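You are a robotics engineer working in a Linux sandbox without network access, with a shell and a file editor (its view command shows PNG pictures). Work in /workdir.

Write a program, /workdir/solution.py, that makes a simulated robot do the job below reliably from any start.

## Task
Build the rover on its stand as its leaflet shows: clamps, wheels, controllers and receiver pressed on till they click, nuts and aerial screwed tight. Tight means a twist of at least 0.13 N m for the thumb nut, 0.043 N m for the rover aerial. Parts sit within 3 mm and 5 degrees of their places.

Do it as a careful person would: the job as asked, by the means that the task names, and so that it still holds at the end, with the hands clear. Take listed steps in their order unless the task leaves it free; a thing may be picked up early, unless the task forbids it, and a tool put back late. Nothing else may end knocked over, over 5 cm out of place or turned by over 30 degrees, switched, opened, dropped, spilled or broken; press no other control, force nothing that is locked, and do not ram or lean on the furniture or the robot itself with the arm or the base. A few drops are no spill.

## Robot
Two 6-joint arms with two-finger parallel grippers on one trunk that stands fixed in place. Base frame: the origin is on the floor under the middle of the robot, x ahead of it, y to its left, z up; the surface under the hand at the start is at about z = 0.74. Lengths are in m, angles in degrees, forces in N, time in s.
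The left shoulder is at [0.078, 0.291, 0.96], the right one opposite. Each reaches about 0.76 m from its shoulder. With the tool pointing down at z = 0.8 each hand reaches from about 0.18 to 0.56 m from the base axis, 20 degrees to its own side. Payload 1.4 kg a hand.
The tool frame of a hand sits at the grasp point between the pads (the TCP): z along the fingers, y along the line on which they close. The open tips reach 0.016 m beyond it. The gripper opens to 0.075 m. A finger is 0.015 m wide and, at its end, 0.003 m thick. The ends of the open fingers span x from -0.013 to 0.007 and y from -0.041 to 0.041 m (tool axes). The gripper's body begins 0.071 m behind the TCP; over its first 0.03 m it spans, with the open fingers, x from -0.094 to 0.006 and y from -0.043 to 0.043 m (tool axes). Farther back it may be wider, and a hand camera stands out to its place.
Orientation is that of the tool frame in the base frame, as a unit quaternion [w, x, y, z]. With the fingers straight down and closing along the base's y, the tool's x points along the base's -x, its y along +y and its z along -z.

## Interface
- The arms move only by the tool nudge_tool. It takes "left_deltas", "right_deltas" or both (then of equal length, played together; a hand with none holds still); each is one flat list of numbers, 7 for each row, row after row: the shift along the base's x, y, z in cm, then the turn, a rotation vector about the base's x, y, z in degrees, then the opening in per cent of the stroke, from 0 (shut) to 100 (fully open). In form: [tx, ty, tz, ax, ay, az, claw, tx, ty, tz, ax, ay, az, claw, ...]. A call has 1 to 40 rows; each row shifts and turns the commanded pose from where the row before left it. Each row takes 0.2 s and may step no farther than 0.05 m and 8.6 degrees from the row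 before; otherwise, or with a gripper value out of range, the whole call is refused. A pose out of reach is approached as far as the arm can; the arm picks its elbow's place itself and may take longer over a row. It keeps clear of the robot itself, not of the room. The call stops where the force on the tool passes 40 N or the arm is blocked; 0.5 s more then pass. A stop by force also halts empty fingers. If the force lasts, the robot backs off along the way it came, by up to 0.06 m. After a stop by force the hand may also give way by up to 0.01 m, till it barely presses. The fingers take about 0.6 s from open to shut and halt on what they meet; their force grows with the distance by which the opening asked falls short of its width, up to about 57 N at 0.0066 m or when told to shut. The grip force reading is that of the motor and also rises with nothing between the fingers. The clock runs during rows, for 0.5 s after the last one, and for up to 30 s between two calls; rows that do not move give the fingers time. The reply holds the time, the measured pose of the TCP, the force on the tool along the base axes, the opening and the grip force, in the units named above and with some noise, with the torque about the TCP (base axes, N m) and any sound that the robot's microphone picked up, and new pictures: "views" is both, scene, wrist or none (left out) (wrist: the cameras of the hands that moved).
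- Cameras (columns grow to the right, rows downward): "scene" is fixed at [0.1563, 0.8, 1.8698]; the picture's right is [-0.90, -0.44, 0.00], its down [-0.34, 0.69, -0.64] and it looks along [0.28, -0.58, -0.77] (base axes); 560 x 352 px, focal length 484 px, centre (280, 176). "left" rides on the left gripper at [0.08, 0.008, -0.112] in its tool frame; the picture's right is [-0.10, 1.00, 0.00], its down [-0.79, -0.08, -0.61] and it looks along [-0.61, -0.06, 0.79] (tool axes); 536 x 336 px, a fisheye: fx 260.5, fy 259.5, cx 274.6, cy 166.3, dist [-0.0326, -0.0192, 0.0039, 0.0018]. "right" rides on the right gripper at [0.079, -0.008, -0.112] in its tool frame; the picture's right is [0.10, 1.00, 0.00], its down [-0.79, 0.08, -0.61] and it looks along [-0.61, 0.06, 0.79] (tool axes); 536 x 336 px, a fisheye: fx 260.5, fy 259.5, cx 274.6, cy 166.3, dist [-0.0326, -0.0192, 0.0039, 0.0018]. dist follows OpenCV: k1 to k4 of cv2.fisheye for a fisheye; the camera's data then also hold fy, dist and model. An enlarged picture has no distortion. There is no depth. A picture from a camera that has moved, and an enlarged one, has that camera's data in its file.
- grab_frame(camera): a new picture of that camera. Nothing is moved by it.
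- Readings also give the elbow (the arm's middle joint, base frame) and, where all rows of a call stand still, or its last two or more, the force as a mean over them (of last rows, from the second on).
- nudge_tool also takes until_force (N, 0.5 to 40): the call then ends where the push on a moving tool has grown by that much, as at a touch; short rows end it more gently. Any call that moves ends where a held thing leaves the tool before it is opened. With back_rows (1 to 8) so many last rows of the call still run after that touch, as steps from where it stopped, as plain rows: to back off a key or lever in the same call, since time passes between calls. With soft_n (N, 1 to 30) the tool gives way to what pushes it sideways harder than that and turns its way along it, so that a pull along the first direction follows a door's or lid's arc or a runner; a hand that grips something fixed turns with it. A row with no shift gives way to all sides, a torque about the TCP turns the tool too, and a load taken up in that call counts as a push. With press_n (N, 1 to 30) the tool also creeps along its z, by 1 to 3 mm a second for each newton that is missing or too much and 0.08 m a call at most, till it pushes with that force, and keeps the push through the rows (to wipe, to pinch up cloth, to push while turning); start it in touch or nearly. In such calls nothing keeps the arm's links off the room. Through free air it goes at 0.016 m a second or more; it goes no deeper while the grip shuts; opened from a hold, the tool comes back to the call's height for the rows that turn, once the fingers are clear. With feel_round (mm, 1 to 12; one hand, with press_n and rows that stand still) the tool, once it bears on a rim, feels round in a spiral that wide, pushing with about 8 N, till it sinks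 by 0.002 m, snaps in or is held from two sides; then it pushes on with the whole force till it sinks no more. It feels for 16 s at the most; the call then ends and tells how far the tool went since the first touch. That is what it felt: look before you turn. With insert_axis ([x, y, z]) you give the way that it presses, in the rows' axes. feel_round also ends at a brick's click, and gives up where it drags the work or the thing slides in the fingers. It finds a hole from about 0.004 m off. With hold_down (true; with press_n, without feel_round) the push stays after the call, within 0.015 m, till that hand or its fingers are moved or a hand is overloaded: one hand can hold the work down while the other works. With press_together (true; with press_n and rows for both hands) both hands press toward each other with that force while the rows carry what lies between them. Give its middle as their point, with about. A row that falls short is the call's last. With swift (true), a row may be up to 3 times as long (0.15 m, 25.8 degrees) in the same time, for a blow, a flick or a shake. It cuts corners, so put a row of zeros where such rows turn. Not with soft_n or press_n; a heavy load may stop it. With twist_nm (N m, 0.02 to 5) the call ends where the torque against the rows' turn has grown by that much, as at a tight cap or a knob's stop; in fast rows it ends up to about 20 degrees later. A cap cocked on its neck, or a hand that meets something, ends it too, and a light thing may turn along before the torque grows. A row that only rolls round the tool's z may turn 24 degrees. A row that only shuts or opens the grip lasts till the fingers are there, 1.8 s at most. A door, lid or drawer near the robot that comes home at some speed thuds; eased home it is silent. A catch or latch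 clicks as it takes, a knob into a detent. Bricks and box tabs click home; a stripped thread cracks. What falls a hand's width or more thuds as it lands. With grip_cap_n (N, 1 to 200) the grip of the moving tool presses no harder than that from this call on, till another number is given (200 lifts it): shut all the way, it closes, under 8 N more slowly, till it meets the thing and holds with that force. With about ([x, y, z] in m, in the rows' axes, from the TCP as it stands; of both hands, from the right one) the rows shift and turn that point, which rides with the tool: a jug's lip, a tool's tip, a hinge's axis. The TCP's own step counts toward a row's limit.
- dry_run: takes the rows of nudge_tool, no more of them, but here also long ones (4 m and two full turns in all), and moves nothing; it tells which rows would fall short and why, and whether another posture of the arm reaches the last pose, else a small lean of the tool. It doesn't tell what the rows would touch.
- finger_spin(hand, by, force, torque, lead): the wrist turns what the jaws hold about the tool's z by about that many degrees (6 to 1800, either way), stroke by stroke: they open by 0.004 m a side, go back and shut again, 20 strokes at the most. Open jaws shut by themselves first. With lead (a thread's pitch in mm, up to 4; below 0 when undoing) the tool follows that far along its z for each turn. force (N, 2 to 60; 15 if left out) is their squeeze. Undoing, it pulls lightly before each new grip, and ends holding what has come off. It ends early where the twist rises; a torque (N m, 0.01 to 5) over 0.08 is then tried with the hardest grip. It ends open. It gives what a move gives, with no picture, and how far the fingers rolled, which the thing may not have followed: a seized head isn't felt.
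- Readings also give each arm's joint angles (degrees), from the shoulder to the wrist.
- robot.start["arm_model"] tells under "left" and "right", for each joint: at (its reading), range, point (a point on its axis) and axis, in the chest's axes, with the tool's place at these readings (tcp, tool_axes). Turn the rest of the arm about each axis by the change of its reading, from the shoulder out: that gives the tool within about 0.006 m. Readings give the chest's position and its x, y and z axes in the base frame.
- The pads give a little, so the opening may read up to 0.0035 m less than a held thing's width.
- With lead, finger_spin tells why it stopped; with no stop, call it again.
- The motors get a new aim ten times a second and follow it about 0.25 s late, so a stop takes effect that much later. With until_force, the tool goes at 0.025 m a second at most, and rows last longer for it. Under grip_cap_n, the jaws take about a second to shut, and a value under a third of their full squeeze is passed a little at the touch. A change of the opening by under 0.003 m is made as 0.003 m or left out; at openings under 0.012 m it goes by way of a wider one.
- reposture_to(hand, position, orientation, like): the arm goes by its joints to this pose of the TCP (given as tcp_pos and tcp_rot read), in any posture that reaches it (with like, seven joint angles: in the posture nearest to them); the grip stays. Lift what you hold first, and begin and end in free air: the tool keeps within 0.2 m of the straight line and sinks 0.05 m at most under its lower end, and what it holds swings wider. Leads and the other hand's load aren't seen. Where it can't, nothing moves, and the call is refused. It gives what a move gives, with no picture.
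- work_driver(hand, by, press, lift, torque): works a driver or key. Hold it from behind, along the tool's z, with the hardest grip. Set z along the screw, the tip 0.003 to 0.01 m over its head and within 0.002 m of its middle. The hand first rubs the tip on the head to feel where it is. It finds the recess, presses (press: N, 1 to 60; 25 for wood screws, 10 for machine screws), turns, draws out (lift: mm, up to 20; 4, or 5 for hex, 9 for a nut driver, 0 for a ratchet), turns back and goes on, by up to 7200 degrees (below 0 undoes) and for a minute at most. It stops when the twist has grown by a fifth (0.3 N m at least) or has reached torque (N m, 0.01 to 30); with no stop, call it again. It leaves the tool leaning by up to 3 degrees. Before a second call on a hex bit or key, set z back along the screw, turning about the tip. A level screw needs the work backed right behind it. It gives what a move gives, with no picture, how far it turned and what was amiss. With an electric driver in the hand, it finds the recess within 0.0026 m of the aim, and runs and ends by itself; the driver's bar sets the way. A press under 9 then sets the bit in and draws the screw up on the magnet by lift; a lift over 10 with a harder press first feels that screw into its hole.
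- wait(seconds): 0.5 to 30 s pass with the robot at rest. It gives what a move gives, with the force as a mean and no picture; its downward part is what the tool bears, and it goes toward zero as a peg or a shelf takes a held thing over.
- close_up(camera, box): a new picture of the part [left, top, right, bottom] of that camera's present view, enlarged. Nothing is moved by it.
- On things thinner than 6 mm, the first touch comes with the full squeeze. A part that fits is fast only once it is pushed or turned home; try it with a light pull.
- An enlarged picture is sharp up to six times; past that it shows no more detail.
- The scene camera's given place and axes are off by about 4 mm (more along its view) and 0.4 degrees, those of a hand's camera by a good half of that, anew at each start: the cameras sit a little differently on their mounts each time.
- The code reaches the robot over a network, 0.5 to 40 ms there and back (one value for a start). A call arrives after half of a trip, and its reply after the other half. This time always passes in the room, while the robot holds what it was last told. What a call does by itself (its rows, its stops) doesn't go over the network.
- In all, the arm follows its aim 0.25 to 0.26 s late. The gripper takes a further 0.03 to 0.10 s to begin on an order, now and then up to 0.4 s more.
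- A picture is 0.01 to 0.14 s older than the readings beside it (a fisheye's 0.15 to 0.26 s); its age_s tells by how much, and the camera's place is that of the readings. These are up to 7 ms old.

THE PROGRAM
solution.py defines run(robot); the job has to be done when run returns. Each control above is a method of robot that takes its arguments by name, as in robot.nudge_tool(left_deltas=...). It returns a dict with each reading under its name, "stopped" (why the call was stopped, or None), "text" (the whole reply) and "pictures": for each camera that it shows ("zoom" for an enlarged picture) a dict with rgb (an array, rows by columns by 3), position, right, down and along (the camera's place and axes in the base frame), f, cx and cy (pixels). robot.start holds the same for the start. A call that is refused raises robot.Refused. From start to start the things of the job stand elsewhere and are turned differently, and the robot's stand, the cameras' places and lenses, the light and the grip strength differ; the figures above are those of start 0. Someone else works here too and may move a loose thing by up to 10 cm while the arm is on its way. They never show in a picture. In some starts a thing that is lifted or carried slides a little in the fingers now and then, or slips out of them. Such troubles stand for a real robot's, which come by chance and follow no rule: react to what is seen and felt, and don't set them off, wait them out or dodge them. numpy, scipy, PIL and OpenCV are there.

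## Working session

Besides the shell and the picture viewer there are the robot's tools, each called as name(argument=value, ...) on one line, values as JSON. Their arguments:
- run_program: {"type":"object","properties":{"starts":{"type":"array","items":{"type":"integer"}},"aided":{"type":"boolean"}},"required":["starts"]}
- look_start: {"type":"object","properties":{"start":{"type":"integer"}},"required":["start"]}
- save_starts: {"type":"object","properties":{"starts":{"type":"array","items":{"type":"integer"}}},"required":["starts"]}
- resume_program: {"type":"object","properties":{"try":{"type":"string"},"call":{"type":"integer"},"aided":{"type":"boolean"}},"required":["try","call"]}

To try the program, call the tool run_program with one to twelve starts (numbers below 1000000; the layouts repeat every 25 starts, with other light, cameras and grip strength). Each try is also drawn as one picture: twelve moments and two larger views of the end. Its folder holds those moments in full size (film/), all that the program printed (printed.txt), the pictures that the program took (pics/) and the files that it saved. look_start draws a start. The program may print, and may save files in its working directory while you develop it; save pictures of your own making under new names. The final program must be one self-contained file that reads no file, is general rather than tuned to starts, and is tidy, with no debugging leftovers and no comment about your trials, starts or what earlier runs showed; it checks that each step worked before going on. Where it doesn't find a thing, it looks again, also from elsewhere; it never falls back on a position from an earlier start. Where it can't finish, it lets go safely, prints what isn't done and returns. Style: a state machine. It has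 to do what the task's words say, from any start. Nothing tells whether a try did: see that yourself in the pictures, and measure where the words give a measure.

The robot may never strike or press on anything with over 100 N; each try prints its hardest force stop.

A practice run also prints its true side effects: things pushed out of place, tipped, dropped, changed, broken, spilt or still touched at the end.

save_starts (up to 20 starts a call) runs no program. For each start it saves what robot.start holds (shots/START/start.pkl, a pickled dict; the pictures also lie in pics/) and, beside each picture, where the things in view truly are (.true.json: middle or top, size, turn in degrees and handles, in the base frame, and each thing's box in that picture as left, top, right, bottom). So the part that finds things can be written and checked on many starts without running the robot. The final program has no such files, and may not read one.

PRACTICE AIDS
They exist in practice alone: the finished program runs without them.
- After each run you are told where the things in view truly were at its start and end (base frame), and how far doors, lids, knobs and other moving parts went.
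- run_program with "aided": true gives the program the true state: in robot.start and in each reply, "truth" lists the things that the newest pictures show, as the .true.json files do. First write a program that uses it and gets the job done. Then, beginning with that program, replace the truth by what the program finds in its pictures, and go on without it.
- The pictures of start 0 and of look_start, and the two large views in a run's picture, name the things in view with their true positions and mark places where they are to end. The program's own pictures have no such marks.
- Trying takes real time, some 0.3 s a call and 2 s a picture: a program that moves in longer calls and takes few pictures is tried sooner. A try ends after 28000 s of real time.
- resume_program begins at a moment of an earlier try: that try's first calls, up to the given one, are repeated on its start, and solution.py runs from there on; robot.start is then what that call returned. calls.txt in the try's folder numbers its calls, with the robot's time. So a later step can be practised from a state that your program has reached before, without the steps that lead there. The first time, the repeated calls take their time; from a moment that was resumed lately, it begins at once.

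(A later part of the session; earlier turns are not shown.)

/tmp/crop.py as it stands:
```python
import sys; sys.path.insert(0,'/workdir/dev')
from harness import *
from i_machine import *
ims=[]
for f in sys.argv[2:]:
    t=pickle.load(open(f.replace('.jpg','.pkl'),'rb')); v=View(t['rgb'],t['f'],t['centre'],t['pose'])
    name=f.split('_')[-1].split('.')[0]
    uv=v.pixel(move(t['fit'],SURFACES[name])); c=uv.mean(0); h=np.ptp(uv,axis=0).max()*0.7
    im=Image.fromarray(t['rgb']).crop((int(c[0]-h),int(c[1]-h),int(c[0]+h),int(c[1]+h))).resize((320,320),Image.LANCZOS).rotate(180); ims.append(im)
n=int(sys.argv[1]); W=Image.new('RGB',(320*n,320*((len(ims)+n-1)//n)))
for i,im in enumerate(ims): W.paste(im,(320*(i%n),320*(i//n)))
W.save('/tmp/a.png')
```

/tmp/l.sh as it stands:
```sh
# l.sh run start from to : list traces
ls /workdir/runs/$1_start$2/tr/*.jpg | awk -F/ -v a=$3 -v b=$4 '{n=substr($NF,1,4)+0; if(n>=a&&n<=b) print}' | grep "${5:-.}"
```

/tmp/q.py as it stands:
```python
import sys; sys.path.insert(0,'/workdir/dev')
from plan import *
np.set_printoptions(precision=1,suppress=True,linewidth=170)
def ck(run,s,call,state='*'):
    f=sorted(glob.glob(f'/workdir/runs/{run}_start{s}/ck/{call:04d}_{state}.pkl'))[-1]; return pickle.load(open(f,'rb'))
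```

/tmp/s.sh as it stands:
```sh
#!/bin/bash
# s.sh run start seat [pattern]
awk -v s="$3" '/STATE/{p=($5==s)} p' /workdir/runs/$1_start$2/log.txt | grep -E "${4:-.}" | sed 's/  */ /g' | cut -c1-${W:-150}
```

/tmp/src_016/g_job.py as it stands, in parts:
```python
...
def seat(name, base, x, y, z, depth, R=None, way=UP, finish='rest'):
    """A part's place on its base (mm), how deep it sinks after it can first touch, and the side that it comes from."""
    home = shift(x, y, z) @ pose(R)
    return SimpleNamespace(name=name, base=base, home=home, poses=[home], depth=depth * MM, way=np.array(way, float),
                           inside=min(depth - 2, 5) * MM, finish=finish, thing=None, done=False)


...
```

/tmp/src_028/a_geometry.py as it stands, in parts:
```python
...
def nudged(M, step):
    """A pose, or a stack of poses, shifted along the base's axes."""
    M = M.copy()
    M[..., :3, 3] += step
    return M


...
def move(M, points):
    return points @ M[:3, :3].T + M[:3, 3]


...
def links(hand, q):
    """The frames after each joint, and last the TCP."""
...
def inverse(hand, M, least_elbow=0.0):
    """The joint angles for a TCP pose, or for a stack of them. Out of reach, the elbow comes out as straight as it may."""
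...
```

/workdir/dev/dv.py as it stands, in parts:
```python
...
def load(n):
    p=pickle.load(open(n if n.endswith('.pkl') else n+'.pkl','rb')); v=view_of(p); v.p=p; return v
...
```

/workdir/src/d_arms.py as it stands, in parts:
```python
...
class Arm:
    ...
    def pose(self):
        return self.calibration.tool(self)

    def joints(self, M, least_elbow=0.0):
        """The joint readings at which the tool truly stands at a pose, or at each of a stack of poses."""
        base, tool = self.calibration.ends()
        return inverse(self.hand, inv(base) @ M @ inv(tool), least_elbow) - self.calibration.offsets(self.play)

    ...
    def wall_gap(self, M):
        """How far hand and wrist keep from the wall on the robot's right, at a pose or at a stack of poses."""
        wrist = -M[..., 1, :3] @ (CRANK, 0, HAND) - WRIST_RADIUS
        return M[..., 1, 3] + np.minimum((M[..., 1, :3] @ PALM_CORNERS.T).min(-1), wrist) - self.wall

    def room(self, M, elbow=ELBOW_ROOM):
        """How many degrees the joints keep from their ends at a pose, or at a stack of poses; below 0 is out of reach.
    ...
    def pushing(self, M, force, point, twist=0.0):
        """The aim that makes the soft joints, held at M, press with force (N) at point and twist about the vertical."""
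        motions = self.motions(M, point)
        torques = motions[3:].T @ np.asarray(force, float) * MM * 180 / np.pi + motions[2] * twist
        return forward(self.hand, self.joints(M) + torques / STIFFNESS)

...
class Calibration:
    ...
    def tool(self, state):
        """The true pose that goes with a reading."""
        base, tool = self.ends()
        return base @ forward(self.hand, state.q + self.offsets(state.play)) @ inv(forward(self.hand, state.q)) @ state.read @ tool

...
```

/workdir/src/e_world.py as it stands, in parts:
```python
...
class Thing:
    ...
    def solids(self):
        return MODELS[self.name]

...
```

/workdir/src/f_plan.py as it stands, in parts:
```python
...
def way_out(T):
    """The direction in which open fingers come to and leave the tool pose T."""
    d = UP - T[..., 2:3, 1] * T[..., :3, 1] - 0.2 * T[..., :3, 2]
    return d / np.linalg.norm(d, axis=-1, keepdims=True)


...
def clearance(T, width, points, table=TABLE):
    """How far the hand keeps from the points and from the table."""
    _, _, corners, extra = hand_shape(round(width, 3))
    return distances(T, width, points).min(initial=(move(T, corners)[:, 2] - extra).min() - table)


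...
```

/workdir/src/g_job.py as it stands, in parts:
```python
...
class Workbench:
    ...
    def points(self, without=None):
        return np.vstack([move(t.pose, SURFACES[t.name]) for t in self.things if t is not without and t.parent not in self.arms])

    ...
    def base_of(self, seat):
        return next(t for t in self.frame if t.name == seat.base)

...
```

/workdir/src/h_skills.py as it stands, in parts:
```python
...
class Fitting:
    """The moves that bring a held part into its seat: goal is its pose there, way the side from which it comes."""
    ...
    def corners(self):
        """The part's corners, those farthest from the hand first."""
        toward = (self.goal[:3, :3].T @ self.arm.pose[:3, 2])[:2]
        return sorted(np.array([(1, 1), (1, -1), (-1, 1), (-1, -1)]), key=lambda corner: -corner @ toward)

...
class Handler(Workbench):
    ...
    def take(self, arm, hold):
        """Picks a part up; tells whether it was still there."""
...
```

```bash
cd /workdir; cat > /tmp/t.py <<'E'
exec(open('/tmp/q.py').read())
rows=[];rows2=[]
for run in ('027','028','029'):
  for f in glob.glob(f'/workdir/runs/{run}_start*/ck/*_take.pkl'):
    try: j=pickle.load(open(f,'rb')); a=j.carry.arm
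    except Exception: continue
    for h,n in ((j.carry.take,'take'),(j.carry.leave,'leave')):
        for T in (h.tool,nudged(h.tool,HOVER*way_out(h.tool))):
            q=a.joints(T); fr=links(a.hand,q); E=fr[3][:3,3]/MM; P=move(fr[-1],PALM_CORNERS)/MM
            g=np.maximum(P[:,0]-190,P[:,2]-850); k=g.argmin()
            rows.append((g[k],f[14:25],f[-13:-9],j.seat.name,n,a.hand,P[k]))
            rows2.append((np.hypot(max(E[0]-190,0),max(E[2]-850,0)),f[14:25],f[-13:-9],j.seat.name,n,a.hand,E,fr[4][:3,3]/MM))
rows.sort(key=lambda r:r[0]); rows2.sort(key=lambda r:r[0])
for r in rows[:14]: print(*r)
for r in rows2[:14]: print(*r)
E
python /tmp/t.py; grep -l "robot's body" runs/02*/log.txt runs/02*/calls.txt | head
```

```text
-10.794280638124093 029_start85 0230 clamp take left [179.2  47.2 826.4]
-10.412357743605298 028_start50 0832 battery take right [179.6  90.  821.7]
-8.094719177795128 029_start85 0230 clamp take left [181.9  50.4 782.4]
-5.590010248807658 029_start75 0520 battery take right [184.4  90.5 814.8]
-0.9506176221457281 029_start82 0284 clamp leave right [ 189.  -148.6  822.3]
0.5268103122774619 028_start50 0832 battery take right [190.5  94.8 844. ]
2.1105037635890085 028_start56 1884 nut take right [ 192.1 -376.7  846.6]
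5.040618402615252 029_start75 0520 battery take right [195.   95.6 836.9]
8.266061907580223 028_start53 1051 receiver take left [198.3 294.4 834.9]
8.595434244174186 029_start78 1042 receiver take left [198.6 286.2 836.3]
10.838906924729258 028_start57 0294 clamp leave left [200.8 -57.4 835.9]
15.366818543681404 029_start75 0530 battery take right [205.4   0.2 864.2]
15.638680850307082 028_start60 0319 clamp leave left [205.6 -78.3 836.4]
15.876179796060796 029_start83 0350 clamp take left [ 173.  -105.6  865.9]
29.129926658474282 029_start82 0284 clamp leave right [ 203.5 -152.5  875.8] [ 247.  -107.8  836.1]
33.0080768428944 028_start57 0294 clamp leave left [213.6  20.9 873.1] [248.5 -42.5 857.8]
39.0799335154405 028_start60 0319 clamp leave left [220.6  28.1 874.3] [257.6 -34.6 861. ]
43.582975794050796 028_start53 0322 clamp leave right [230.7  -8.6 865.5] [267.4  54.  850.7]
43.91380084997051 028_start56 0571 clamp leave right [ 220.8 -171.   881.3] [ 272.6 -129.5  848.7]
47.769585989723275 029_start82 0284 clamp leave right [ 236.5 -163.   860.8] [ 288.6 -122.6  827.2]
47.875360870002226 029_start81 0423 clamp leave right [ 221.3 -142.4  886.3] [268.6 -96.2 853.1]
48.18293696874059 029_start79 0308 clamp leave left [235.9  84.2 864.7] [280.8  29.1 844.2]
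51.20479789592009 028_start56 0420 clamp leave right [ 222.6 -136.8  889.5] [268.8 -90.4 855. ]
51.501004069941565 028_start54 0482 clamp leave right [230.2   8.7 882.2] [263.5  69.  855.2]
51.609755584665386 029_start86 0287 clamp leave left [235.5 -71.8 874.4] [ 265.9 -136.3  854.7]
51.960412286264386 028_start61 0387 clamp leave left [235.8 -66.6 874.6] [ 266.7 -130.9  855.2]
56.712717478284276 029_start80 0302 clamp leave left [235.9 -39.9 883.4] [ 268.  -102.   859.1]
58.467615440727826 028_start55 0359 clamp leave left [242.5 -16.3 875.7] [278.5 -78.5 858. ]
runs/028_start60/log.txt
```

```bash
cd /workdir; grep -n "TROUBLE\| ! " runs/029_start79/log.txt | cut -c1-220; W=170 /tmp/s.sh 029 79 14 'STATE|TROUBLE|ROUTE|aim|MISFIT|grip|TEXT|!|press' | head -70; W=170 /tmp/s.sh 029 79 15 'STATE|TROUBLE|ROUTE|aim|MISFIT|grip|TEXT|!|press' | head -70
```

```text
96:[104 199s]    ! nudge_tool stopped: stopped in row 1 (right hand): the force on the tool passed its limit at 40 N (the readings are from after the stop); the commanded pose is now the measured one
102:[108 201s] TROUBLE the motor sits badly in the fingers
123:[129 245s]    ! nudge_tool stopped: stopped in row 1 (right hand): the force on the tool passed its limit at 40 N (the readings are from after the stop); the commanded pose is now the measured one
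128:[132 246s] TROUBLE the motor sits badly in the fingers
666:[730 1246s]    ! nudge_tool stopped: stopped in row 10 (left hand): the torque grew by the amount asked; the commanded pose is now the measured one
669:[735 1253s]    ! nudge_tool stopped: stopped in row 2 (left hand): the torque grew by the amount asked; the commanded pose is now the measured one
749:[858 1530s]    ! nudge_tool stopped: stopped in row 13 (left hand): the torque grew by the amount asked; the commanded pose is now the measured one
752:[863 1536s]    ! nudge_tool stopped: stopped in row 2 (left hand): the torque grew by the amount asked; the commanded pose is now the measured one
911:[1014 1789s]    ! nudge_tool stopped: stopped in row 8 (left hand): the arm was blocked (hand on something outside); the commanded pose is now the measured one
930:[1034 1825s]    ! nudge_tool stopped: stopped in row 8 (left hand): the arm was blocked (hand on something outside); the commanded pose is now the measured one
947:[1054 1860s]    ! nudge_tool stopped: stopped in row 8 (left hand): the arm was blocked (hand on something outside); the commanded pose is now the measured one
966:[1074 1900s]    ! nudge_tool stopped: stopped in row 8 (left hand): the arm was blocked (hand on something outside); the commanded pose is now the measured one
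1096:[1226 2179s]    ! nudge_tool stopped: stopped in row 4 (left hand): the torque grew by the amount asked; the commanded pose is now the measured one
1099:[1231 2184s]    ! nudge_tool stopped: stopped in row 2 (left hand): the torque grew by the amount asked; the commanded pose is now the measured one
[868 1541s] STATE plan 14 controller
[868 1541s] ROUTE right 26.9 0.4 [ 666.33 -177.72 739.61]
[868 1541s] STATE inspect 14 controller
[872 1554s] STATE plan 14 controller
[872 1554s] ROUTE right 26.9 0.4 [ 666.58 -179.03 740.12]
[872 1554s] STATE take 14 controller
[877 1561s] grip 25.8 for 26.9 [ 0.19 -0.1 0.04 0.91 0.18 0.4 ]
[880 1564s] STATE fit 14 controller
[883 1569s] aim 33.11 [1.15 0.55 0. ] room 29.16 6.37
[885 1572s] aim 8.28 [ 0.34 -1.48 0. ] room 28.9 5.97
[895 1586s] aim 1.18 [0.3 0.02 0. ] room 28.41 5.73
[897 1592s] press [ 0. 0. -12.] 0.0 [-0.4 0.47 0.09 -0.83 0.31 -1.13] [0.4 0.4 2.5]
[898 1595s] TEXT heard: snap
[898 1595s] press [ 0.87 0.23 -18. ] 0.0 [-0.33 0.1 -0.1 -0.5 -0.24 -3.14] [-5.7 -4.4 3.7]
[902 1600s] STATE check 14 controller
[904 1601s] MISFIT controller [-0.31 -0.03 0.11] 1.31 0.78
[904 1601s] STATE accept 14 controller
[904 1601s] STATE choose 14 controller
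[904 1601s] STATE plan 15 controller
[904 1601s] ROUTE right 19.6 1.2 [ 375.73 -351.28 740.01]
[904 1601s] STATE inspect 15 controller
[906 1607s] STATE plan 15 controller
[906 1607s] ROUTE right 19.6 1.31 [ 374.5 -350.37 741.68]
[906 1607s] STATE take 15 controller
[911 1615s] grip 18.8 for 19.6 [-0.09 0.16 0.03 -1.92 -0.95 -1.19]
[914 1617s] STATE fit 15 controller
[916 1625s] aim 30.11 [ 2.74 -5.84 0. ] room 36.56 4.04
[918 1630s] aim 6.05 [-2.48 3.71 0. ] room 41.01 4.53
[929 1644s] aim 3.27 [-5.98 2.61 0. ] room 38.21 2.85
[944 1661s] aim 4.54 [7.27 6.44 0. ] room 39.2 3.82
[952 1670s] aim -0.53 [-0.37 -0.97 0. ] room 37.02 4.14
[954 1678s] press [ 0. 0. -12.] 0.0 [-0.11 -0.03 -0.1 -0.58 -0.67 -1.43] [-4.5 -2.5 3.5]
[955 1681s] press [ 1.35 -0. -18. ] 0.0 [-0.28 -0.11 -0.32 -1.19 -0.36 -1.73] [-5. -1.4 3.7]
[956 1683s] press [ 4.67 4.67 -24. ] 0.0 [-0.86 0.19 -0.52 -0.02 0.01 -1.38] [4.1 1.4 5.7]
[957 1686s] press [ 6.93 6.93 -28. ] 0.03 [-0.57 0.16 -0.07 -0.83 -0.3 -2.15] [-7.6 -2.4 6.5]
[958 1689s] press [ 7.92 7.92 -32. ] 0.17 [-0.58 -0.02 -0.63 -0.48 -0.82 -1.64] [-2.2 0.2 3.7]
[960 1690s] aim 2.28 [-0.33 -0.63 0. ] room 36.99 4.05
[971 1704s] aim 4.57 [8.17 4.9 0. ] room 38.39 4.14
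[981 1718s] aim 3.85 [-5.57 3.57 0. ] room 35.96 2.94
[989 1728s] aim -0.21 [-0.57 1.02 0. ] room 36.11 4.22
[991 1735s] press [ 0. 0. -12.] 0.0 [-0.55 -0.25 -0.32 -0.45 -0.91 -1.15] [7.7 2.2 4.3]
[992 1738s] press [ 1.56 0.9 -18. ] 0.0 [-0.83 0.27 -0.28 -0.6 -1.04 -2.01] [-7.6 -2.8 6.4]
[993 1740s] press [ 5.52 5.52 -24. ] 0.0 [-0.61 0.32 -0.63 -0.66 -0.86 -1.14] [3.8 1. 2.2]
[994 1743s] press [ 6.93 6.93 -28. ] 0.12 [-0.97 -0.13 -0.54 -0.6 -0.55 -1.11] [ 0.2 -0.8 0.9]
[995 1746s] press [ 7.92 7.92 -32. ] 0.28 [-1.04 -0.34 -0.52 -1.22 -1.14 -1.66] [1.2 0. 3.9]
[997 1747s] aim 3.0 [-1.58 1.54 0. ] room 38.55 4.01
[1000 1754s] STATE check 15 controller
[1001 1754s] MISFIT controller [-0.39 0.54 0.73] 2.47 0.44
[1001 1754s] STATE fasten 15 controller
[1010 1779s] press [ 0. 0. -12.] 0.0 [ 0.17 0.1 0.11 -0.24 -1.28 2.17] [ 8.3 -3.9 6.1]
[1011 1782s] press [ 0. 0. -18.] 0.0 [ 0.08 -0.13 -0.13 0.1 -0.63 1.39] [-7.9 3.6 4.2]
[1012 1784s] press [ 1.2 -2.08 -24. ] 0.0 [-0.54 0.1 0.04 -0.85 -1.98 1.27] [-5.3 2.2 4.4]
[1013 1787s] press [ 3.46 -3.46 -28. ] 0.0 [-0.5 0.47 -0.25 -0.3 -1.49 1.74] [-8.6 3.4 4.2]
[1014 1789s] ! nudge_tool stopped: stopped in row 8 (left hand): the arm was blocked (hand on something outside); the commanded pose is now the measured one
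[1018 1794s] STATE check 15 controller
[1020 1794s] MISFIT controller [ 1.88 0.76 -2.47] 7.71 0.45
[1023 1801s] MISFIT controller [ 2.02 2.99 -2.69] 7.92 0.61
[1023 1801s] STATE fasten 15 controller
[1030 1815s] press [ 0. 0. -12.] 0.0 [ 0.15 -0. -0.14 -0.84 0.55 2.18] [-2.2 0.5 5.6]
[1031 1818s] press [ 0. 0. -18.] 0.0 [ 0.53 0.22 0.22 -0.4 1.14 1.85] [-5.9 2.9 5.2]
[1032 1820s] press [ 1.2 -2.08 -24. ] 0.0 [ 0.42 0.22 0.11 -0.55 0.86 2.04] [-0.5 0. 5.3]
[1033 1823s] press [ 3.46 -3.46 -28. ] 0.0 [ 0.81 0.22 0.06 -0.81 0.23 1.82] [-6.6 4. 6.2]
[1034 1825s] ! nudge_tool stopped: stopped in row 8 (left hand): the arm was blocked (hand on something outside); the commanded pose is now the measured one
[1038 1830s] STATE check 15 controller
[1040 1830s] MISFIT controller [0.33 5.61 2.28] 9.52 0.7
[1043 1836s] MISFIT controller [ 1.95 2.99 -2.4 ] 7.98 0.62
[1043 1836s] STATE fasten 15 controller
[1050 1851s] press [ 0. 0. -12.] 0.0 [ 0.1 0.08 0.05 -0.81 1.08 1.58] [-1.6 1.5 6. ]
[1051 1853s] press [ 0. 0. -18.] 0.0 [ 0.12 0.08 -0.04 -0.75 1.04 1.49] [-9.2 4.8 2.9]
[1052 1856s] press [ 1.2 -2.08 -24. ] 0.0 [-0.11 0.35 -0.24 -1.38 0.19 1.07] [-7. 3.2 4.1]
[1053 1858s] press [ 3.46 -3.46 -28. ] 0.0 [-0.25 0.58 0.08 -0.49 0.83 1.35] [-10.9 5.1 4. ]
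[1054 1860s] ! nudge_tool stopped: stopped in row 8 (left hand): the arm was blocked (hand on something outside); the commanded pose is now the measured one
[1058 1865s] STATE check 15 controller
[1060 1866s] MISFIT controller [-0.39 4.99 3.46] 9.06 0.56
[1063 1874s] MISFIT controller [ 2.48 3.06 -1.9 ] 7.38 0.6
[1063 1874s] STATE fasten 15 controller
[1070 1890s] press [ 0. 0. -12.] 0.0 [-0.3 -0.09 -0.15 0.14 -0.65 1.79] [ 7.3 -6.5 7.1]
[1071 1892s] press [ 0. 0. -18.] 0.0 [-0.1 0.05 0.01 -0.27 -1.06 1.18] [-5.2 3.5 4.6]
[1072 1895s] press [ 1.7 -1.7 -24. ] 0.0 [ 0.15 -0.08 -0.11 -0.38 -1.49 1.56] [ 5.7 -2.7 6.1]
[1073 1898s] press [ 3.46 -3.46 -28. ] 0.0 [-0.16 -0.46 -0.25 -0.49 -1.67 1.83] [ 8.7 -4.9 4.3]
[1074 1900s] ! nudge_tool stopped: stopped in row 8 (left hand): the arm was blocked (hand on something outside); the commanded pose is now the measured one
[1078 1905s] STATE check 15 controller
[1080 1905s] MISFIT controller [-0.37 -0.27 -5.42] 5.81 0.64
[1083 1912s] MISFIT controller [ 2.23 3.03 -1.87] 7.59 0.64
[1083 1912s] STATE accept 15 controller
[1083 1912s] STATE choose 15 controller
```

```bash
cd /workdir; T=runs/029_start79/tr; ls $T/09[1-9]*controller.jpg $T/10[0-4]*controller.jpg | xargs -n1 basename | tr '\n' ' '; python /tmp/crop.py 4 $T/0914_controller.jpg $T/0918_controller.jpg $T/0929_controller.jpg $T/0952_controller.jpg $T/0960_controller.jpg $T/1001_controller.jpg $T/1023_controller.jpg $T/1043_controller.jpg;  W=170 /tmp/s.sh 029 79 15 | sed -n 12,50p
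```

```text
0914_controller.jpg 0914x_controller.jpg 0916_controller.jpg 0916x_controller.jpg 0918_controller.jpg 0918x_controller.jpg 0929_controller.jpg 0929x_controller.jpg 0944_controller.jpg 0944x_controller.jpg 0952_controller.jpg 0952x_controller.jpg 0952xx_controller.jpg 0960_controller.jpg 0960x_controller.jpg 0971_controller.jpg 0971x_controller.jpg 0981_controller.jpg 0981x_controller.jpg 0989_controller.jpg 0989x_controller.jpg 0989xx_controller.jpg 0997_controller.jpg 0997x_controller.jpg 0997xx_controller.jpg 1001_controller.jpg 1001x_controller.jpg 1001xx_controller.jpg 1020_controller.jpg 1020x_controller.jpg 1020xx_controller.jpg 1023_controller.jpg 1040_controller.jpg 1043_controller.jpg [914 1617s] STATE fit 15 controller
[916 1625s] see controller found 0.67 sure 0.49 surprise 1.5 moved [ 1.78 -0.35 -0.48 0.3 0.34 -0.13]
[916 1625s] see controller found 0.81 sure 0.61 surprise 6.9 moved [-13.32 0.34 0. -0.13 -2.55 -2.62]
[916 1625s] see chassis found 0.62 sure 0.0 surprise 6.0 moved [ 0.09 -0.21 0.21 -0.2 1.01 -0.63]
[916 1625s] see deck found 0.73 sure 0.62 surprise 2.7 moved [ 0.1 0.01 0.1 -0.3 -0.34 0.22]
[916 1625s] aim 30.11 [ 2.74 -5.84 0. ] room 36.56 4.04
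[918 1630s] see controller found 0.98 sure 0.57 surprise 4.2 moved [ 5.21 -0.26 0.06 0.23 1.91 1.12]
[918 1630s] see controller found 0.98 sure 0.57 surprise 9.6 moved [15.81 -0.22 -0.06 0.22 3.4 3.69]
[918 1630s] see chassis found 0.7 sure 0.0 surprise 3.5 moved [ 0.16 -0.14 0.08 0.4 0.55 -0.11]
[918 1630s] see deck found 0.79 sure 0.78 surprise 4.3 moved [ 0.18 0.07 0.09 -0.35 -0.46 -0.1 ]
[918 1630s] aim 6.05 [-2.48 3.71 0. ] room 41.01 4.53
[923 1638s] dipped [-1.25 -1.63 1.47]
[924 1639s] cornered [3.38 2.22 0.31]
[925 1641s] flat [ 0.32 -0.36 1.17 7.32 8.33 2.84]
[926 1643s] twisted [ 0.73 -0.55 0.74 5.1 6.96 2.47]
[929 1644s] see controller found 0.98 sure 0.57 surprise 1.0 moved [ 1.77 -0.25 -0.04 0.08 -0.01 -0.14]
[929 1644s] see controller found 0.97 sure 0.54 surprise 0.3 moved [-0.86 -0.08 -0.27 -0.1 -0.86 -0.61]
[929 1644s] see chassis found 0.7 sure 0.0 surprise 4.9 moved [-0.01 -0.06 0.16 -1.28 0.81 -0.73]
[929 1644s] see deck found 0.66 sure 0.65 surprise 3.2 moved [ 0.03 0.1 0.05 -0.62 -0.08 -0.02]
[929 1644s] aim 3.27 [-5.98 2.61 0. ] room 38.21 2.85
[938 1654s] dipped [-1.81 2.72 -0.79]
[939 1656s] cornered [ 4.24 -9.32 3.02]
[940 1657s] flat [-3.05 -0.58 0.2 4.64 -9.39 3.34]
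[941 1659s] twisted [-2.2 -0.19 -0. 3.38 -7.83 2.63]
[944 1661s] see controller found 0.89 sure 0.43 surprise 1.1 moved [ 0.44 -0.27 -0.21 0.25 -0.46 -0.49]
[944 1661s] see controller found 0.95 sure 0.51 surprise 0.6 moved [1.48 0.06 0.12 0.05 2.15 0.89]
[944 1661s] see chassis found 0.67 sure 0.0 surprise 3.8 moved [ 0.06 -0.01 0.1 -0.68 0.35 -0.92]
[944 1661s] see deck found 0.71 sure 0.71 surprise 5.2 moved [ 0.24 0.09 0.08 -0.35 -0.43 -0.15]
[944 1661s] aim 4.54 [7.27 6.44 0. ] room 39.2 3.82
[948 1668s] advance 1.63 [ 0.07 -0.21 0. ]
[949 1669s] advance 0.24 [-0.22 0.73 0. ]
[952 1670s] see controller found 0.96 sure 0.37 surprise 1.0 moved [-2.54 0.06 0.09 -0.11 -1.12 -0.6 ]
[952 1670s] see controller found 0.96 sure 0.37 surprise 0.0 moved [ 0.07 -0.04 0. -0.08 -0.25 -0.03]
[952 1670s] see controller found 0.99 sure 0.39 surprise 0.4 moved [ 0.08 -0.08 -1.12 0.2 -0.77 -0.03]
[952 1670s] see chassis found 0.7 sure 0.0 surprise 2.6 moved [ 0.08 -0.06 0.12 -0.37 0.61 -0.58]
[952 1670s] see deck found 0.74 sure 0.73 surprise 4.1 moved [ 0.18 0.1 0.1 -0.3 -0.43 -0.09]
[952 1670s] aim -0.53 [-0.37 -0.97 0. ] room 37.02 4.14
[954 1678s] press [ 0. 0. -12.] 0.0 [-0.11 -0.03 -0.1 -0.58 -0.67 -1.43] [-4.5 -2.5 3.5]
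[955 1681s] press [ 1.35 -0. -18. ] 0.0 [-0.28 -0.11 -0.32 -1.19 -0.36 -1.73] [-5. -1.4 3.7]
```

View /tmp/a.png

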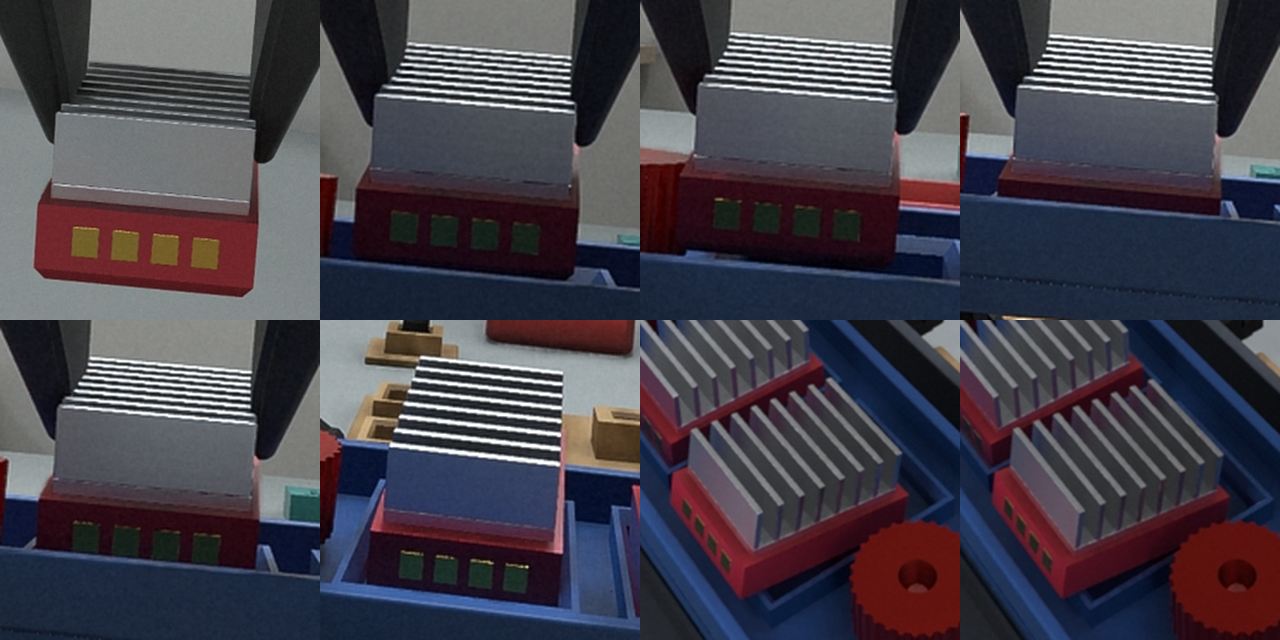

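```bash
cd /workdir; cat > /tmp/el.py <<'E'
exec(open('/tmp/q.py').read())
import re,collections
rows=[]
for run in sys.argv[1:]:
  for d in sorted(glob.glob(f'/workdir/runs/{run}_start*')):
    log=open(d+'/log.txt').read().split('\n')
    for f in sorted(glob.glob(d+'/ck/*_fit.pkl')):
        j=pickle.load(open(f,'rb')); a=j.carry.arm; call=int(f.split('/')[-1][:4])
        ray=(j.carry.leave.part-j.carry.leave.tool@a.mount)[:3,3]; el=np.degrees(np.arcsin(-ray[2]/np.linalg.norm(ray)))
        i=next(k for k,l in enumerate(log) if l.startswith(f'[{call} ') and 'STATE fit' in l)
        e=next(k for k in range(i+1,len(log)) if 'STATE' in log[k])
        aims=sum(' aim ' in l for l in log[i:e]); tr=any('TROUBLE' in l for l in log[i:e])
        rows.append((j.seat.name,el,aims-2,tr,d[-11:],call,j.carry.take.width/MM,a.joints(j.carry.leave.tool)[2]))
for name in dict.fromkeys(r[0] for r in rows):
    R=sorted([r for r in rows if r[0]==name],key=lambda r:r[1])
    print(name,' '.join(f"{r[1]:.0f}:{r[2]}{'T' if r[3] else ''}" for r in R))
    for r in R:
        if r[3] or r[2]>3: print('    ',r[4],r[5],f'el {r[1]:.0f} n {r[2]} {r[3]} w {r[6]:.0f} elbow {r[7]:.0f}')
E
python /tmp/el.py 029
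```

```text
motor 13:1 17:1 17:1 22:1 22:1 23:1 23:1 23:1 23:1 23:1 23:1 23:1 24:1 24:1 24:1 24:-1T 24:1 24:1 28:1 30:1 31:1 31:1 31:1 32:1 32:1 32:1 32:1 32:1 32:1 32:1 32:1 34:1 34:1 42:1 45:-1T 45:1 48:1 49:1 53:1 54:1 54:1 54:1 54:1 54:1 56:1 56:1 57:1 62:1 72:1 72:-1T 77:1
     029_start79 100 el 24 n -1 True w 5 elbow 35
     029_start82 75 el 45 n -1 True w 5 elbow 47
     029_start79 127 el 72 n -1 True w 5 elbow 32
clamp 2:1 6:1 7:1 7:1 7:1T 9:1 9:1 9:1 9:1 9:1 9:1 9:1 9:1 9:1 10:1 10:1 11:1 13:1 14:2 14:1 15:1 15:3 15:1 15:1
     029_start82 292 el 7 n 1 True w 9 elbow 142
wheel 8:6T 8:1 8:1 9:6T 13:2 13:1 13:1 17:6T 18:2 18:1 18:1 18:1 18:1 18:1 18:1 18:1 18:1 18:2 18:1 18:1 18:1 18:1 18:1 18:1 18:1 18:1 18:1 26:1 26:1 29:6T 31:1 31:1 31:1 31:1 31:1 31:6T 35:1 35:1 35:1 39:1 40:1 40:1 44:1 44:2 44:1 44:1 44:1 44:2 44:1 44:1 44:1 44:6T 48:6T
     029_start77 1180 el 8 n 6 True w 20 elbow 40
     029_start77 1424 el 9 n 6 True w 20 elbow 114
     029_start77 1034 el 17 n 6 True w 20 elbow 109
     029_start77 714 el 29 n 6 True w 20 elbow 91
     029_start77 1597 el 31 n 6 True w 20 elbow 89
     029_start77 559 el 44 n 6 True w 20 elbow 62
     029_start77 864 el 48 n 6 True w 20 elbow 54
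battery 13:1 13:1 24:1 27:1 27:1 28:1 28:1 28:1 28:1 41:1 41:1 41:1
deck 9:6T 9:1 11:1 11:2 11:6T 11:1 11:6T 13:6T 16:6T 21:1 21:1 21:6T 21:6T 25:6T 25:6T 25:6T 25:3 30:1 30:1 30:1 40:1
     029_start76 1263 el 9 n 6 True w 52 elbow 85
     029_start76 1767 el 11 n 6 True w 52 elbow 88
     029_start76 779 el 11 n 6 True w 52 elbow 58
     029_start76 1120 el 13 n 6 True w 52 elbow 63
     029_start76 617 el 16 n 6 True w 52 elbow 66
     029_start76 1621 el 21 n 6 True w 52 elbow 65
     029_start76 948 el 21 n 6 True w 52 elbow 60
     029_start76 1408 el 25 n 6 True w 52 elbow 43
     029_start82 691 el 25 n 6 True w 52 elbow 103
     029_start82 538 el 25 n 6 True w 52 elbow 101
nut 12:1 12:1 12:1 12:1 12:1 17:1 17:1 17:1 17:1 17:1 22:1 22:1 22:1 26:1 27:1 27:1 31:1 31:1 31:1 31:1 36:1 36:1
controller 9:1 14:1 19:1 19:2 19:1 19:8 24:1 24:1 24:1 28:1 28:1 28:1 28:6T 28:2 28:2 28:1 37:6T 37:1 38:3 42:6T 42:6T 42:3 46:3 47:2 47:1
     029_start79 914 el 19 n 8 False w 20 elbow 61
     029_start82 1379 el 28 n 6 True w 27 elbow 105
     029_start86 864 el 37 n 6 True w 27 elbow 62
     029_start82 1201 el 42 n 6 True w 27 elbow 70
     029_start82 1502 el 42 n 6 True w 20 elbow 70
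receiver 12:9 18:1 31:2 32:1 32:1 32:1 32:1 32:2 36:6 41:6T 46:1 46:1
     029_start84 1031 el 12 n 9 False w 22 elbow 40
     029_start82 1666 el 36 n 6 False w 22 elbow 90
     029_start78 924 el 41 n 6 True w 22 elbow 62
aerial 11:1 11:1 11:1 11:1 15:1 16:1 16:1 16:1 20:1 30:1
```

```bash
cd /workdir; for x in "86 14" "86 15" "78 16" "84 16"; do set -- $x; echo == $x; W=150 /tmp/s.sh 029 $1 $2 'STATE fit|TROUBLE|aim|MISFIT|TEXT|!|press|dipped|corner|flat|twist|advance' | head -48; done
```

```text
== 86 14
[864 1538s] STATE fit 14 controller
[867 1544s] aim 33.32 [-2.08 -3.68 0. ] room 33.18 6.18
[869 1547s] aim 7.04 [ 0.14 -0.74 0. ] room 27.53 6.22
[883 1563s] dipped [-2.61 0.55 7.37]
[884 1564s] cornered [-1.49 10. 15.26]
[885 1566s] flat [13.41 3.33 -0.35 -9.98 52.3 57.26]
[886 1568s] twisted [ 8.82 1.34 -0.06 -6.42 32.07 45.64]
[889 1569s] aim 31.26 [22.39 5.84 0. ] room 27.63 6.63
[898 1581s] dipped [ 0.07 -8.31 -6.08]
[899 1582s] cornered [-0.7 7.13 5.6 ]
[900 1584s] flat [ 13.14 3.71 -0.03 -12.34 52.29 56.14]
[901 1585s] twisted [ 11.05 2.09 0.14 -10.81 40.09 60.24]
[904 1587s] aim 33.04 [25.56 4.69 0. ] room 30.83 19.16
[909 1596s] advance -0.18 [-1.22 0.74 0. ]
[912 1598s] aim 6.0 [-3.43 2.4 0. ] room 27.13 6.05
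[923 1612s] dipped [ 6.99 -19.17 0.48]
[924 1613s] cornered [ 2.15 -9.76 8.11]
[925 1615s] flat [ 11.08 2.09 0.32 -14.24 40.65 52.11]
[926 1617s] twisted [ 10.47 2.37 0.03 -11.68 33.94 69.67]
[929 1618s] aim 52.44 [22.82 7.01 0. ] room 28.03 6.14
[943 1633s] dipped [-5.04 3.68 10.61]
[944 1634s] cornered [5.32 9.84 8.44]
[945 1636s] flat [14.08 3.17 -0.41 -6.08 56.91 56.18]
[946 1638s] twisted [13.61 2.3 -0.64 -7.78 48.03 71.58]
[949 1639s] aim 51.25 [40.38 1.53 0. ] room 31.28 7.11
[954 1649s] advance 0.42 [ 1.94 -0.06 0. ]
[957 1651s] aim 4.5 [0.38 3.72 0. ] room 28.18 6.16
[957 1651s] TROUBLE the controller does not go into its seat
[977 1681s] STATE fit 14 controller
[979 1685s] aim 35.18 [ 0.45 -1.72 0. ] room 54.03 5.61
[981 1689s] aim 8.97 [-1.01 -0.65 0. ] room 54.16 5.04
[985 1697s] dipped [0.63 1.49 0.16]
[986 1698s] cornered [-1.86 -0.14 0.42]
[987 1700s] flat [ 0.12 -0.3 -0.3 -3.01 -0.84 1.03]
[988 1701s] twisted [ 0. 0.19 -0.28 -2.19 -0.16 0.65]
[991 1703s] aim 1.02 [ 0.36 -0.22 0. ] room 54.38 5.14
[993 1710s] press [ 0. 0. -12.] 0.0 [-0.01 0.15 0.04 -0.89 -0.08 -1.05] [-3.9 -0.5 4.1]
[994 1712s] TEXT heard: snap
[994 1712s] press [ 2.7 -0. -18. ] 0.0 [-0.09 0.37 0.14 -1.01 1.12 -1.91] [-6.9 -1.4 5. ]
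[999 1718s] MISFIT controller [-0.21 -0.01 0. ] 1.32 0.83
== 86 15
[1009 1734s] STATE fit 15 controller
[1012 1740s] aim 34.88 [-1.18 -1.45 0. ] room 23.56 5.39
[1015 1745s] aim 7.94 [ 1.2 -0.19 0. ] room 18.94 6.18
[1027 1761s] dipped [ 3.05 -12.41 15.51]
[1028 1762s] cornered [ 4.09 -17.62 8.21]
[1029 1764s] flat [ 9.61 2.43 0.55 -12.6 31.76 54.45]
[1030 1765s] twisted [ 8.11 2.45 -0.02 -9.67 23.64 58.72]
[1035 1768s] aim 46.69 [15.92 4.09 0. ] room 12.18 6.04
[1049 1786s] dipped [-2.62 -3.91 13.34]
[1050 1787s] cornered [ 0.38 -10.46 4.53]
[1051 1788s] flat [ 10.11 3.62 -0.08 -10.68 35.7 56. ]
[1052 1790s] twisted [ 5.99 2.14 -0.27 -6.39 18.1 43.11]
[1056 1792s] aim 28.03 [7.33 7.44 0. ] room 17.36 6.3
[1064 1803s] advance 0.09 [-1.03 0.02 0. ]
[1068 1805s] aim 1.92 [-0.14 0.06 0. ] room 19.08 5.09
[1070 1813s] press [ 0. 0. -12.] 0.0 [-0.23 0.12 -0. -0.22 -0.67 -0.41] [9.5 2.1 5.8]
[1071 1815s] TEXT heard: snap
[1071 1815s] press [ 0. 0. -18.] 0.0 [-0.34 0.11 -0.12 -0.5 -1.06 -1.43] [9.3 2.8 5.1]
[1077 1821s] MISFIT controller [-0.58 -0.17 0.47] 1.14 0.52
== 78 16
[924 1648s] STATE fit 16 receiver
[927 1657s] aim 41.74 [ 3.64 -4.15 0. ] room 41.79 -1.89
[929 1662s] aim 12.58 [ 0.47 -5.34 0. ] room 40.38 -1.73
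[935 1671s] dipped [-3.65 -2.96 8.11]
[936 1672s] cornered [-8.1 1.92 8.9 ]
[937 1674s] flat [-0.28 1.04 -0.77 -8.22 2.43 10.41]
[938 1676s] twisted [-0.27 0.98 -0.34 -6.22 0.65 10.69]
[941 1677s] aim 12.54 [ 0.6 -5.39 0. ] room 39.17 -1.88
[950 1689s] dipped [-3.8 -0.85 8.72]
[951 1690s] cornered [-6.64 -2.82 9.5 ]
[952 1692s] flat [-0.33 0.58 -0.16 -5.66 -1. 10.89]
[953 1694s] twisted [-0.85 0.93 -0.33 -4.8 -0.72 10.38]
[956 1695s] aim 11.25 [ 0.5 -6.36 0. ] room 41.11 -1.92
[961 1702s] advance 11.36 [ 0.64 -4.59 0. ]
[967 1707s] advance 11.62 [ 0.69 -4.44 0. ]
[973 1713s] advance 11.51 [ 1.13 -4.19 0. ]
[977 1715s] aim 12.81 [ 0.91 -5.18 0. ] room 40.5 -1.88
[983 1724s] dipped [-4.84 -0.61 8.05]
[984 1726s] cornered [-7.8 1.28 9.34]
[985 1727s] flat [-0.67 0.98 -0.64 -7.35 1.28 10.24]
[986 1729s] twisted [-0.35 1.15 -0.69 -6.51 0.85 9.97]
[989 1731s] aim 12.92 [-0.01 -5.01 0. ] room 38.77 -1.87
[998 1742s] dipped [-2.59 -0.22 8.98]
[999 1743s] cornered [-5.23 -2.89 9.36]
[1000 1745s] flat [-0.77 0.62 0.05 -4.72 -1.59 10.68]
[1001 1747s] twisted [-0.91 0.58 -0.26 -4.35 -1.31 10.33]
[1004 1748s] aim 10.96 [ 0.79 -6.42 0. ] room 41.06 -1.65
[1009 1755s] advance 11.23 [ 0.22 -4.36 0. ]
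[1015 1760s] advance 11.15 [ 0.65 -6.08 0. ]
[1021 1766s] advance 11.14 [ 1.38 -2.94 0. ]
[1025 1768s] aim 12.59 [ 1.26 -3.57 0. ] room 41.5 -1.61
[1025 1768s] TROUBLE the receiver does not go into its seat
[1051 1810s] STATE fit 16 receiver
[1054 1817s] aim 34.52 [1.32 1.18 0. ] room 29.98 1.93
[1056 1821s] aim 7.29 [-2. 1.61 0. ] room 30.6 1.51
[1060 1828s] dipped [-1.73 1. 3.35]
[1061 1829s] cornered [2.37 0.15 2.28]
[1062 1830s] flat [ 0.38 -0.06 0.25 3.8 -0.33 1.85]
[1063 1832s] twisted [ 0.5 -0.32 0.07 3.16 0.47 1.61]
[1066 1834s] aim 1.54 [-0.33 0.35 0. ] room 29.69 1.31
[1068 1840s] press [ 0. 0. -12.] 0.0 [ 0.11 0.24 -0.02 -0.6 -0.29 -0.88] [-2.5 1.7 4.5]
[1069 1842s] TEXT heard: snap
[1069 1842s] press [ 0. 0. -18.] 0.0 [-0.13 0.25 0.04 -0.88 -0.79 -2.27] [-6.4 4.8 2.5]
[1075 1848s] MISFIT receiver [-0.24 -0. 0.03] 0.19 0.81
== 84 16
[1031 1798s] STATE fit 16 receiver
[1034 1807s] aim 24.9 [1.3 5.36 0. ] room 16.89 4.05
[1037 1812s] aim 8.42 [-1.45 -0.89 0. ] room 9.95 2.76
[1044 1820s] dipped [ 1.09 -1.95 0.93]
[1045 1821s] cornered [-5.05 3.29 3.19]
[1046 1823s] flat [ 0.71 0.49 -1.41 -8.64 11.11 2.74]
[1047 1825s] twisted [ 1.08 0.73 -1.38 -7.26 9.72 2.29]
[1051 1827s] aim 1.82 [-10.29 -8.08 0. ] room 28.59 3.47
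[1053 1834s] press [ 0. 0. -12.] 0.0 [ 0.49 0.31 0.3 -0.76 0.85 -1.43] [ 4.6 -2.5 3.7]
[1054 1837s] press [ 0.9 -1.56 -18. ] 0.0 [ 0.54 0.03 0.03 -0.13 1.39 -1.33] [ 8.6 -5.8 4.6]
[1055 1839s] press [ 3.6 -6.24 -24. ] 0.0 [ 0.38 0.21 0.22 -0.74 1.35 -1.36] [ 8.6 -6.9 5. ]
[1056 1842s] press [ 4.9 -8.49 -28. ] 0.07 [ 0.19 -0.12 0.11 0.14 1.07 -1.31] [ 6.4 -5.1 4.7]
[1057 1844s] ! nudge_tool stopped: stopped in row 7 (left hand): the arm was blocked; the commanded pose is now the measured one
[1061 1847s] aim -0.71 [-11.54 -7.15 0. ] room 38.69 4.48
[1068 1857s] dipped [1.92 0.54 0.57]
[1069 1858s] cornered [-1.75 -6.09 4.84]
[1070 1859s] flat [-1.93 0.27 0.53 -2.78 -5.14 2.6 ]
[1071 1861s] twisted [-1.93 0.27 0.52 -2.73 -5.04 2.59]
[1074 1863s] aim 4.22 [ 6.68 -2.38 0. ] room 37.4 4.9
[1076 1867s] advance 0.34 [ 0.25 -0.37 0. ]
[1079 1868s] aim 0.46 [-0.16 -1.23 0. ] room 37.74 4.75
[1081 1873s] press [ 0. 0. -12.] 0.0 [ 0.54 0.14 0.25 0.14 1.11 -1.75] [ 4.4 -2.4 4.1]
[1082 1876s] press [ 2.93 -5.07 -18. ] 0.0 [ 0.23 -0.05 0.29 -0.04 0.97 -2.63] [-0.9 1.1 6.1]
[1083 1878s] press [ 5.94 -5.94 -24. ] 0.3 [ 0.2 -0.32 0.31 -0.6 0.64 -2.18] [-0.8 1. 3.5]
[1084 1880s] ! nudge_tool stopped: stopped in row 8 (left hand): the arm was blocked; the commanded pose is now the measured one
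[1087 1882s] aim 0.74 [-0.99 -2.47 0. ] room 37.27 4.58
[1093 1889s] dipped [1.67 0.63 0.64]
[1094 1890s] cornered [-3.17 -9.39 9.24]
[1095 1892s] flat [-1.68 0.29 0.75 -0.24 -8.36 3.97]
[1096 1893s] twisted [-2.18 0.27 0.29 -1.91 -6.2 3.57]
[1099 1895s] aim 4.07 [ 6.66 -1.85 0. ] room 37.44 4.92
[1104 1901s] dipped [ 1.68 -1.36 0.13]
[1105 1902s] cornered [-2.75 3.25 1.24]
[1106 1904s] flat [ 1.56 0.28 -2.42 -8.71 16.22 3.4 ]
[1107 1905s] twisted [ 1.81 0.35 -2.19 -7.35 14.74 2.7 ]
[1110 1907s] aim 5.16 [-16.05 -7.15 0. ] room 38.47 4.3
[1115 1914s] advance 1.17 [-0.92 -0.59 0. ]
[1116 1916s] advance 0.58 [-0.64 -0.92 0. ]
[1119 1917s] aim -0.79 [-1.14 0.02 0. ] room 37.02 5.07
[1121 1923s] press [ 0. 0. -12.] 0.0 [ 0. -0.31 -0.07 -0.54 0.62 -1.93] [ 1.5 -1.2 3.2]
[1122 1926s] press [ 2.7 -4.68 -18. ] 0.0 [ 0.06 -0.32 0.21 -0.1 0.87 -2.04] [ 5.1 -2.7 4.4]
[1123 1928s] press [ 5.94 -5.94 -24. ] 0.25 [ 0.59 0.09 0.3 -0.41 0.69 -1.9 ] [-5.7 2.4 2.9]
[1124 1931s] press [ 6.93 -6.93 -28. ] 0.45 [ 0.42 -0.23 0.37 -0.06 0.65 -2.11] [ 1.3 -0.4 5.2]
[1125 1933s] ! nudge_tool stopped: stopped in row 7 (left hand): the arm was blocked; the commanded pose is now the measured one
[1128 1935s] aim -0.62 [-1.23 -0.76 0. ] room 36.88 5.19
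[1132 1941s] MISFIT receiver [-0.61 -0.38 1.23] 0.13 0.73
[1140 1963s] press [ 0. 0. -12.] 0.0 [-0.08 -0.19 0.17 -0.91 0.63 2.3 ] [-3.9 -1. 3.3]
[1141 1966s] TEXT heard: snap
```

```bash
cd /workdir; sed -n 866,890p runs/029_start86/calls.txt | tr '\n' ';'; cat > /tmp/t.py <<'E'
exec(open('/tmp/q.py').read())
j=ck('029',86,864,'fit'); a=j.carry.arm
F=Fitting(a,j.seat,j.carry.leave.part,j.base_of(j.seat).pose)
print(a.hand,a.joints(F.tool(0)),a.room(F.tool(0)), a.sag/MM)
size=F.thing.solids[0].corners[:,:2].max(0); rim=F.seat.rim
for corner in np.array([(1,1),(1,-1),(-1,1),(-1,-1)]):
    point, slopes, outward = np.r_[size * corner, 0], np.degrees(2 * MM / size) * corner, np.r_[corner, 0]
    def tool(share, inset, height):
        tilted = pose(rx(-share * slopes[1]) @ ry(share * slopes[0]), point - inset * outward + UP * height)
        return F.goal @ tilted @ pose(None, -point) @ inv(F.thing.local)
    T=tool(1,0,rim-3*MM); sideways, at = F.goal[:3, :3] @ outward * 1.3, move(F.goal, point)
    P=a.pushing(T,sideways,at)
    print(corner,a.joints(T),a.room(T),inverse(a.hand,P),gap(a.at(a.joints(T)),a.at(inverse(a.hand,P))),clearance(T,a.width+MM,j.points())/MM, a.wall_gap(T))
print(links(a.hand,a.joints(F.tool(0)))[3][:3,3])
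E
python /tmp/t.py; bash /tmp/l.sh 029 86 867 912 chassis
```

```text
866 1543.5 s nudge_tool;867 1543.5 s close_up;868 1547.3 s nudge_tool;869 1547.3 s close_up;870 1551.4 s nudge_tool;871 1553.5 s nudge_tool;872 1554.2 s nudge_tool;873 1554.9 s nudge_tool;874 1555.7 s nudge_tool;875 1556.4 s nudge_tool;876 1557.1 s nudge_tool;877 1557.8 s nudge_tool;878 1558.6 s nudge_tool;879 1559.4 s nudge_tool;880 1560.1 s nudge_tool;881 1560.8 s nudge_tool;882 1561.5 s nudge_tool;883 1563.3 s nudge_tool;884 1564.4 s nudge_tool;885 1566.2 s nudge_tool;886 1567.8 s nudge_tool;887 1568.7 s nudge_tool;888 1569.4 s nudge_tool;889 1569.5 s close_up;890 1572.4 s nudge_tool;right [13.9 54.6 58.5 48.1 94.6  9.9] 28.02785095140439 [-0.1 -0.3 -1. ]
[1 1] [10.3 76.4 14.2 79.4 84.6 10.1] -16.23921488820876 [ 9.7 76.3 14.1 77.8 86.3  9.7] [-1.4 -2.2 -0.6  9.4 -9.2  1.7] 7.683194530282073 0.5202946714644492
[ 1 -1] [12.  42.  84.6 22.5 89.4 10.1] 54.08448411710884 [11.6 42.2 85.  24.8 90.4  9.8] [-1.6  2.5 -0.7 -9.4 -8.9 -7.5] 6.57048656493793 0.5207778226135638
[-1  1] [15.5 76.7 14.2 82.4 98.9  9.3] -16.23921488820876 [15.8 76.5 14.  80.  97.9  9.6] [ 1.8 -2.5  0.3  9.5  9.4  2.6] 8.161176843616957 0.5715216777348708
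[-1 -1] [ 17.8  45.7  77.3  30.1 105.7   9.6] 46.77221616187897 [ 18.5  45.8  77.4  31.3 104.   10. ] [ 1.1  1.8  1.1 -7.9  8.5 -4.5] 6.374424506036105 0.5720041603525655
[ 0.5 -0.2  1.1]
/workdir/runs/029_start86/tr/0867_chassis.jpg
/workdir/runs/029_start86/tr/0869_chassis.jpg
/workdir/runs/029_start86/tr/0889_chassis.jpg
/workdir/runs/029_start86/tr/0904_chassis.jpg
/workdir/runs/029_start86/tr/0912_chassis.jpg
```

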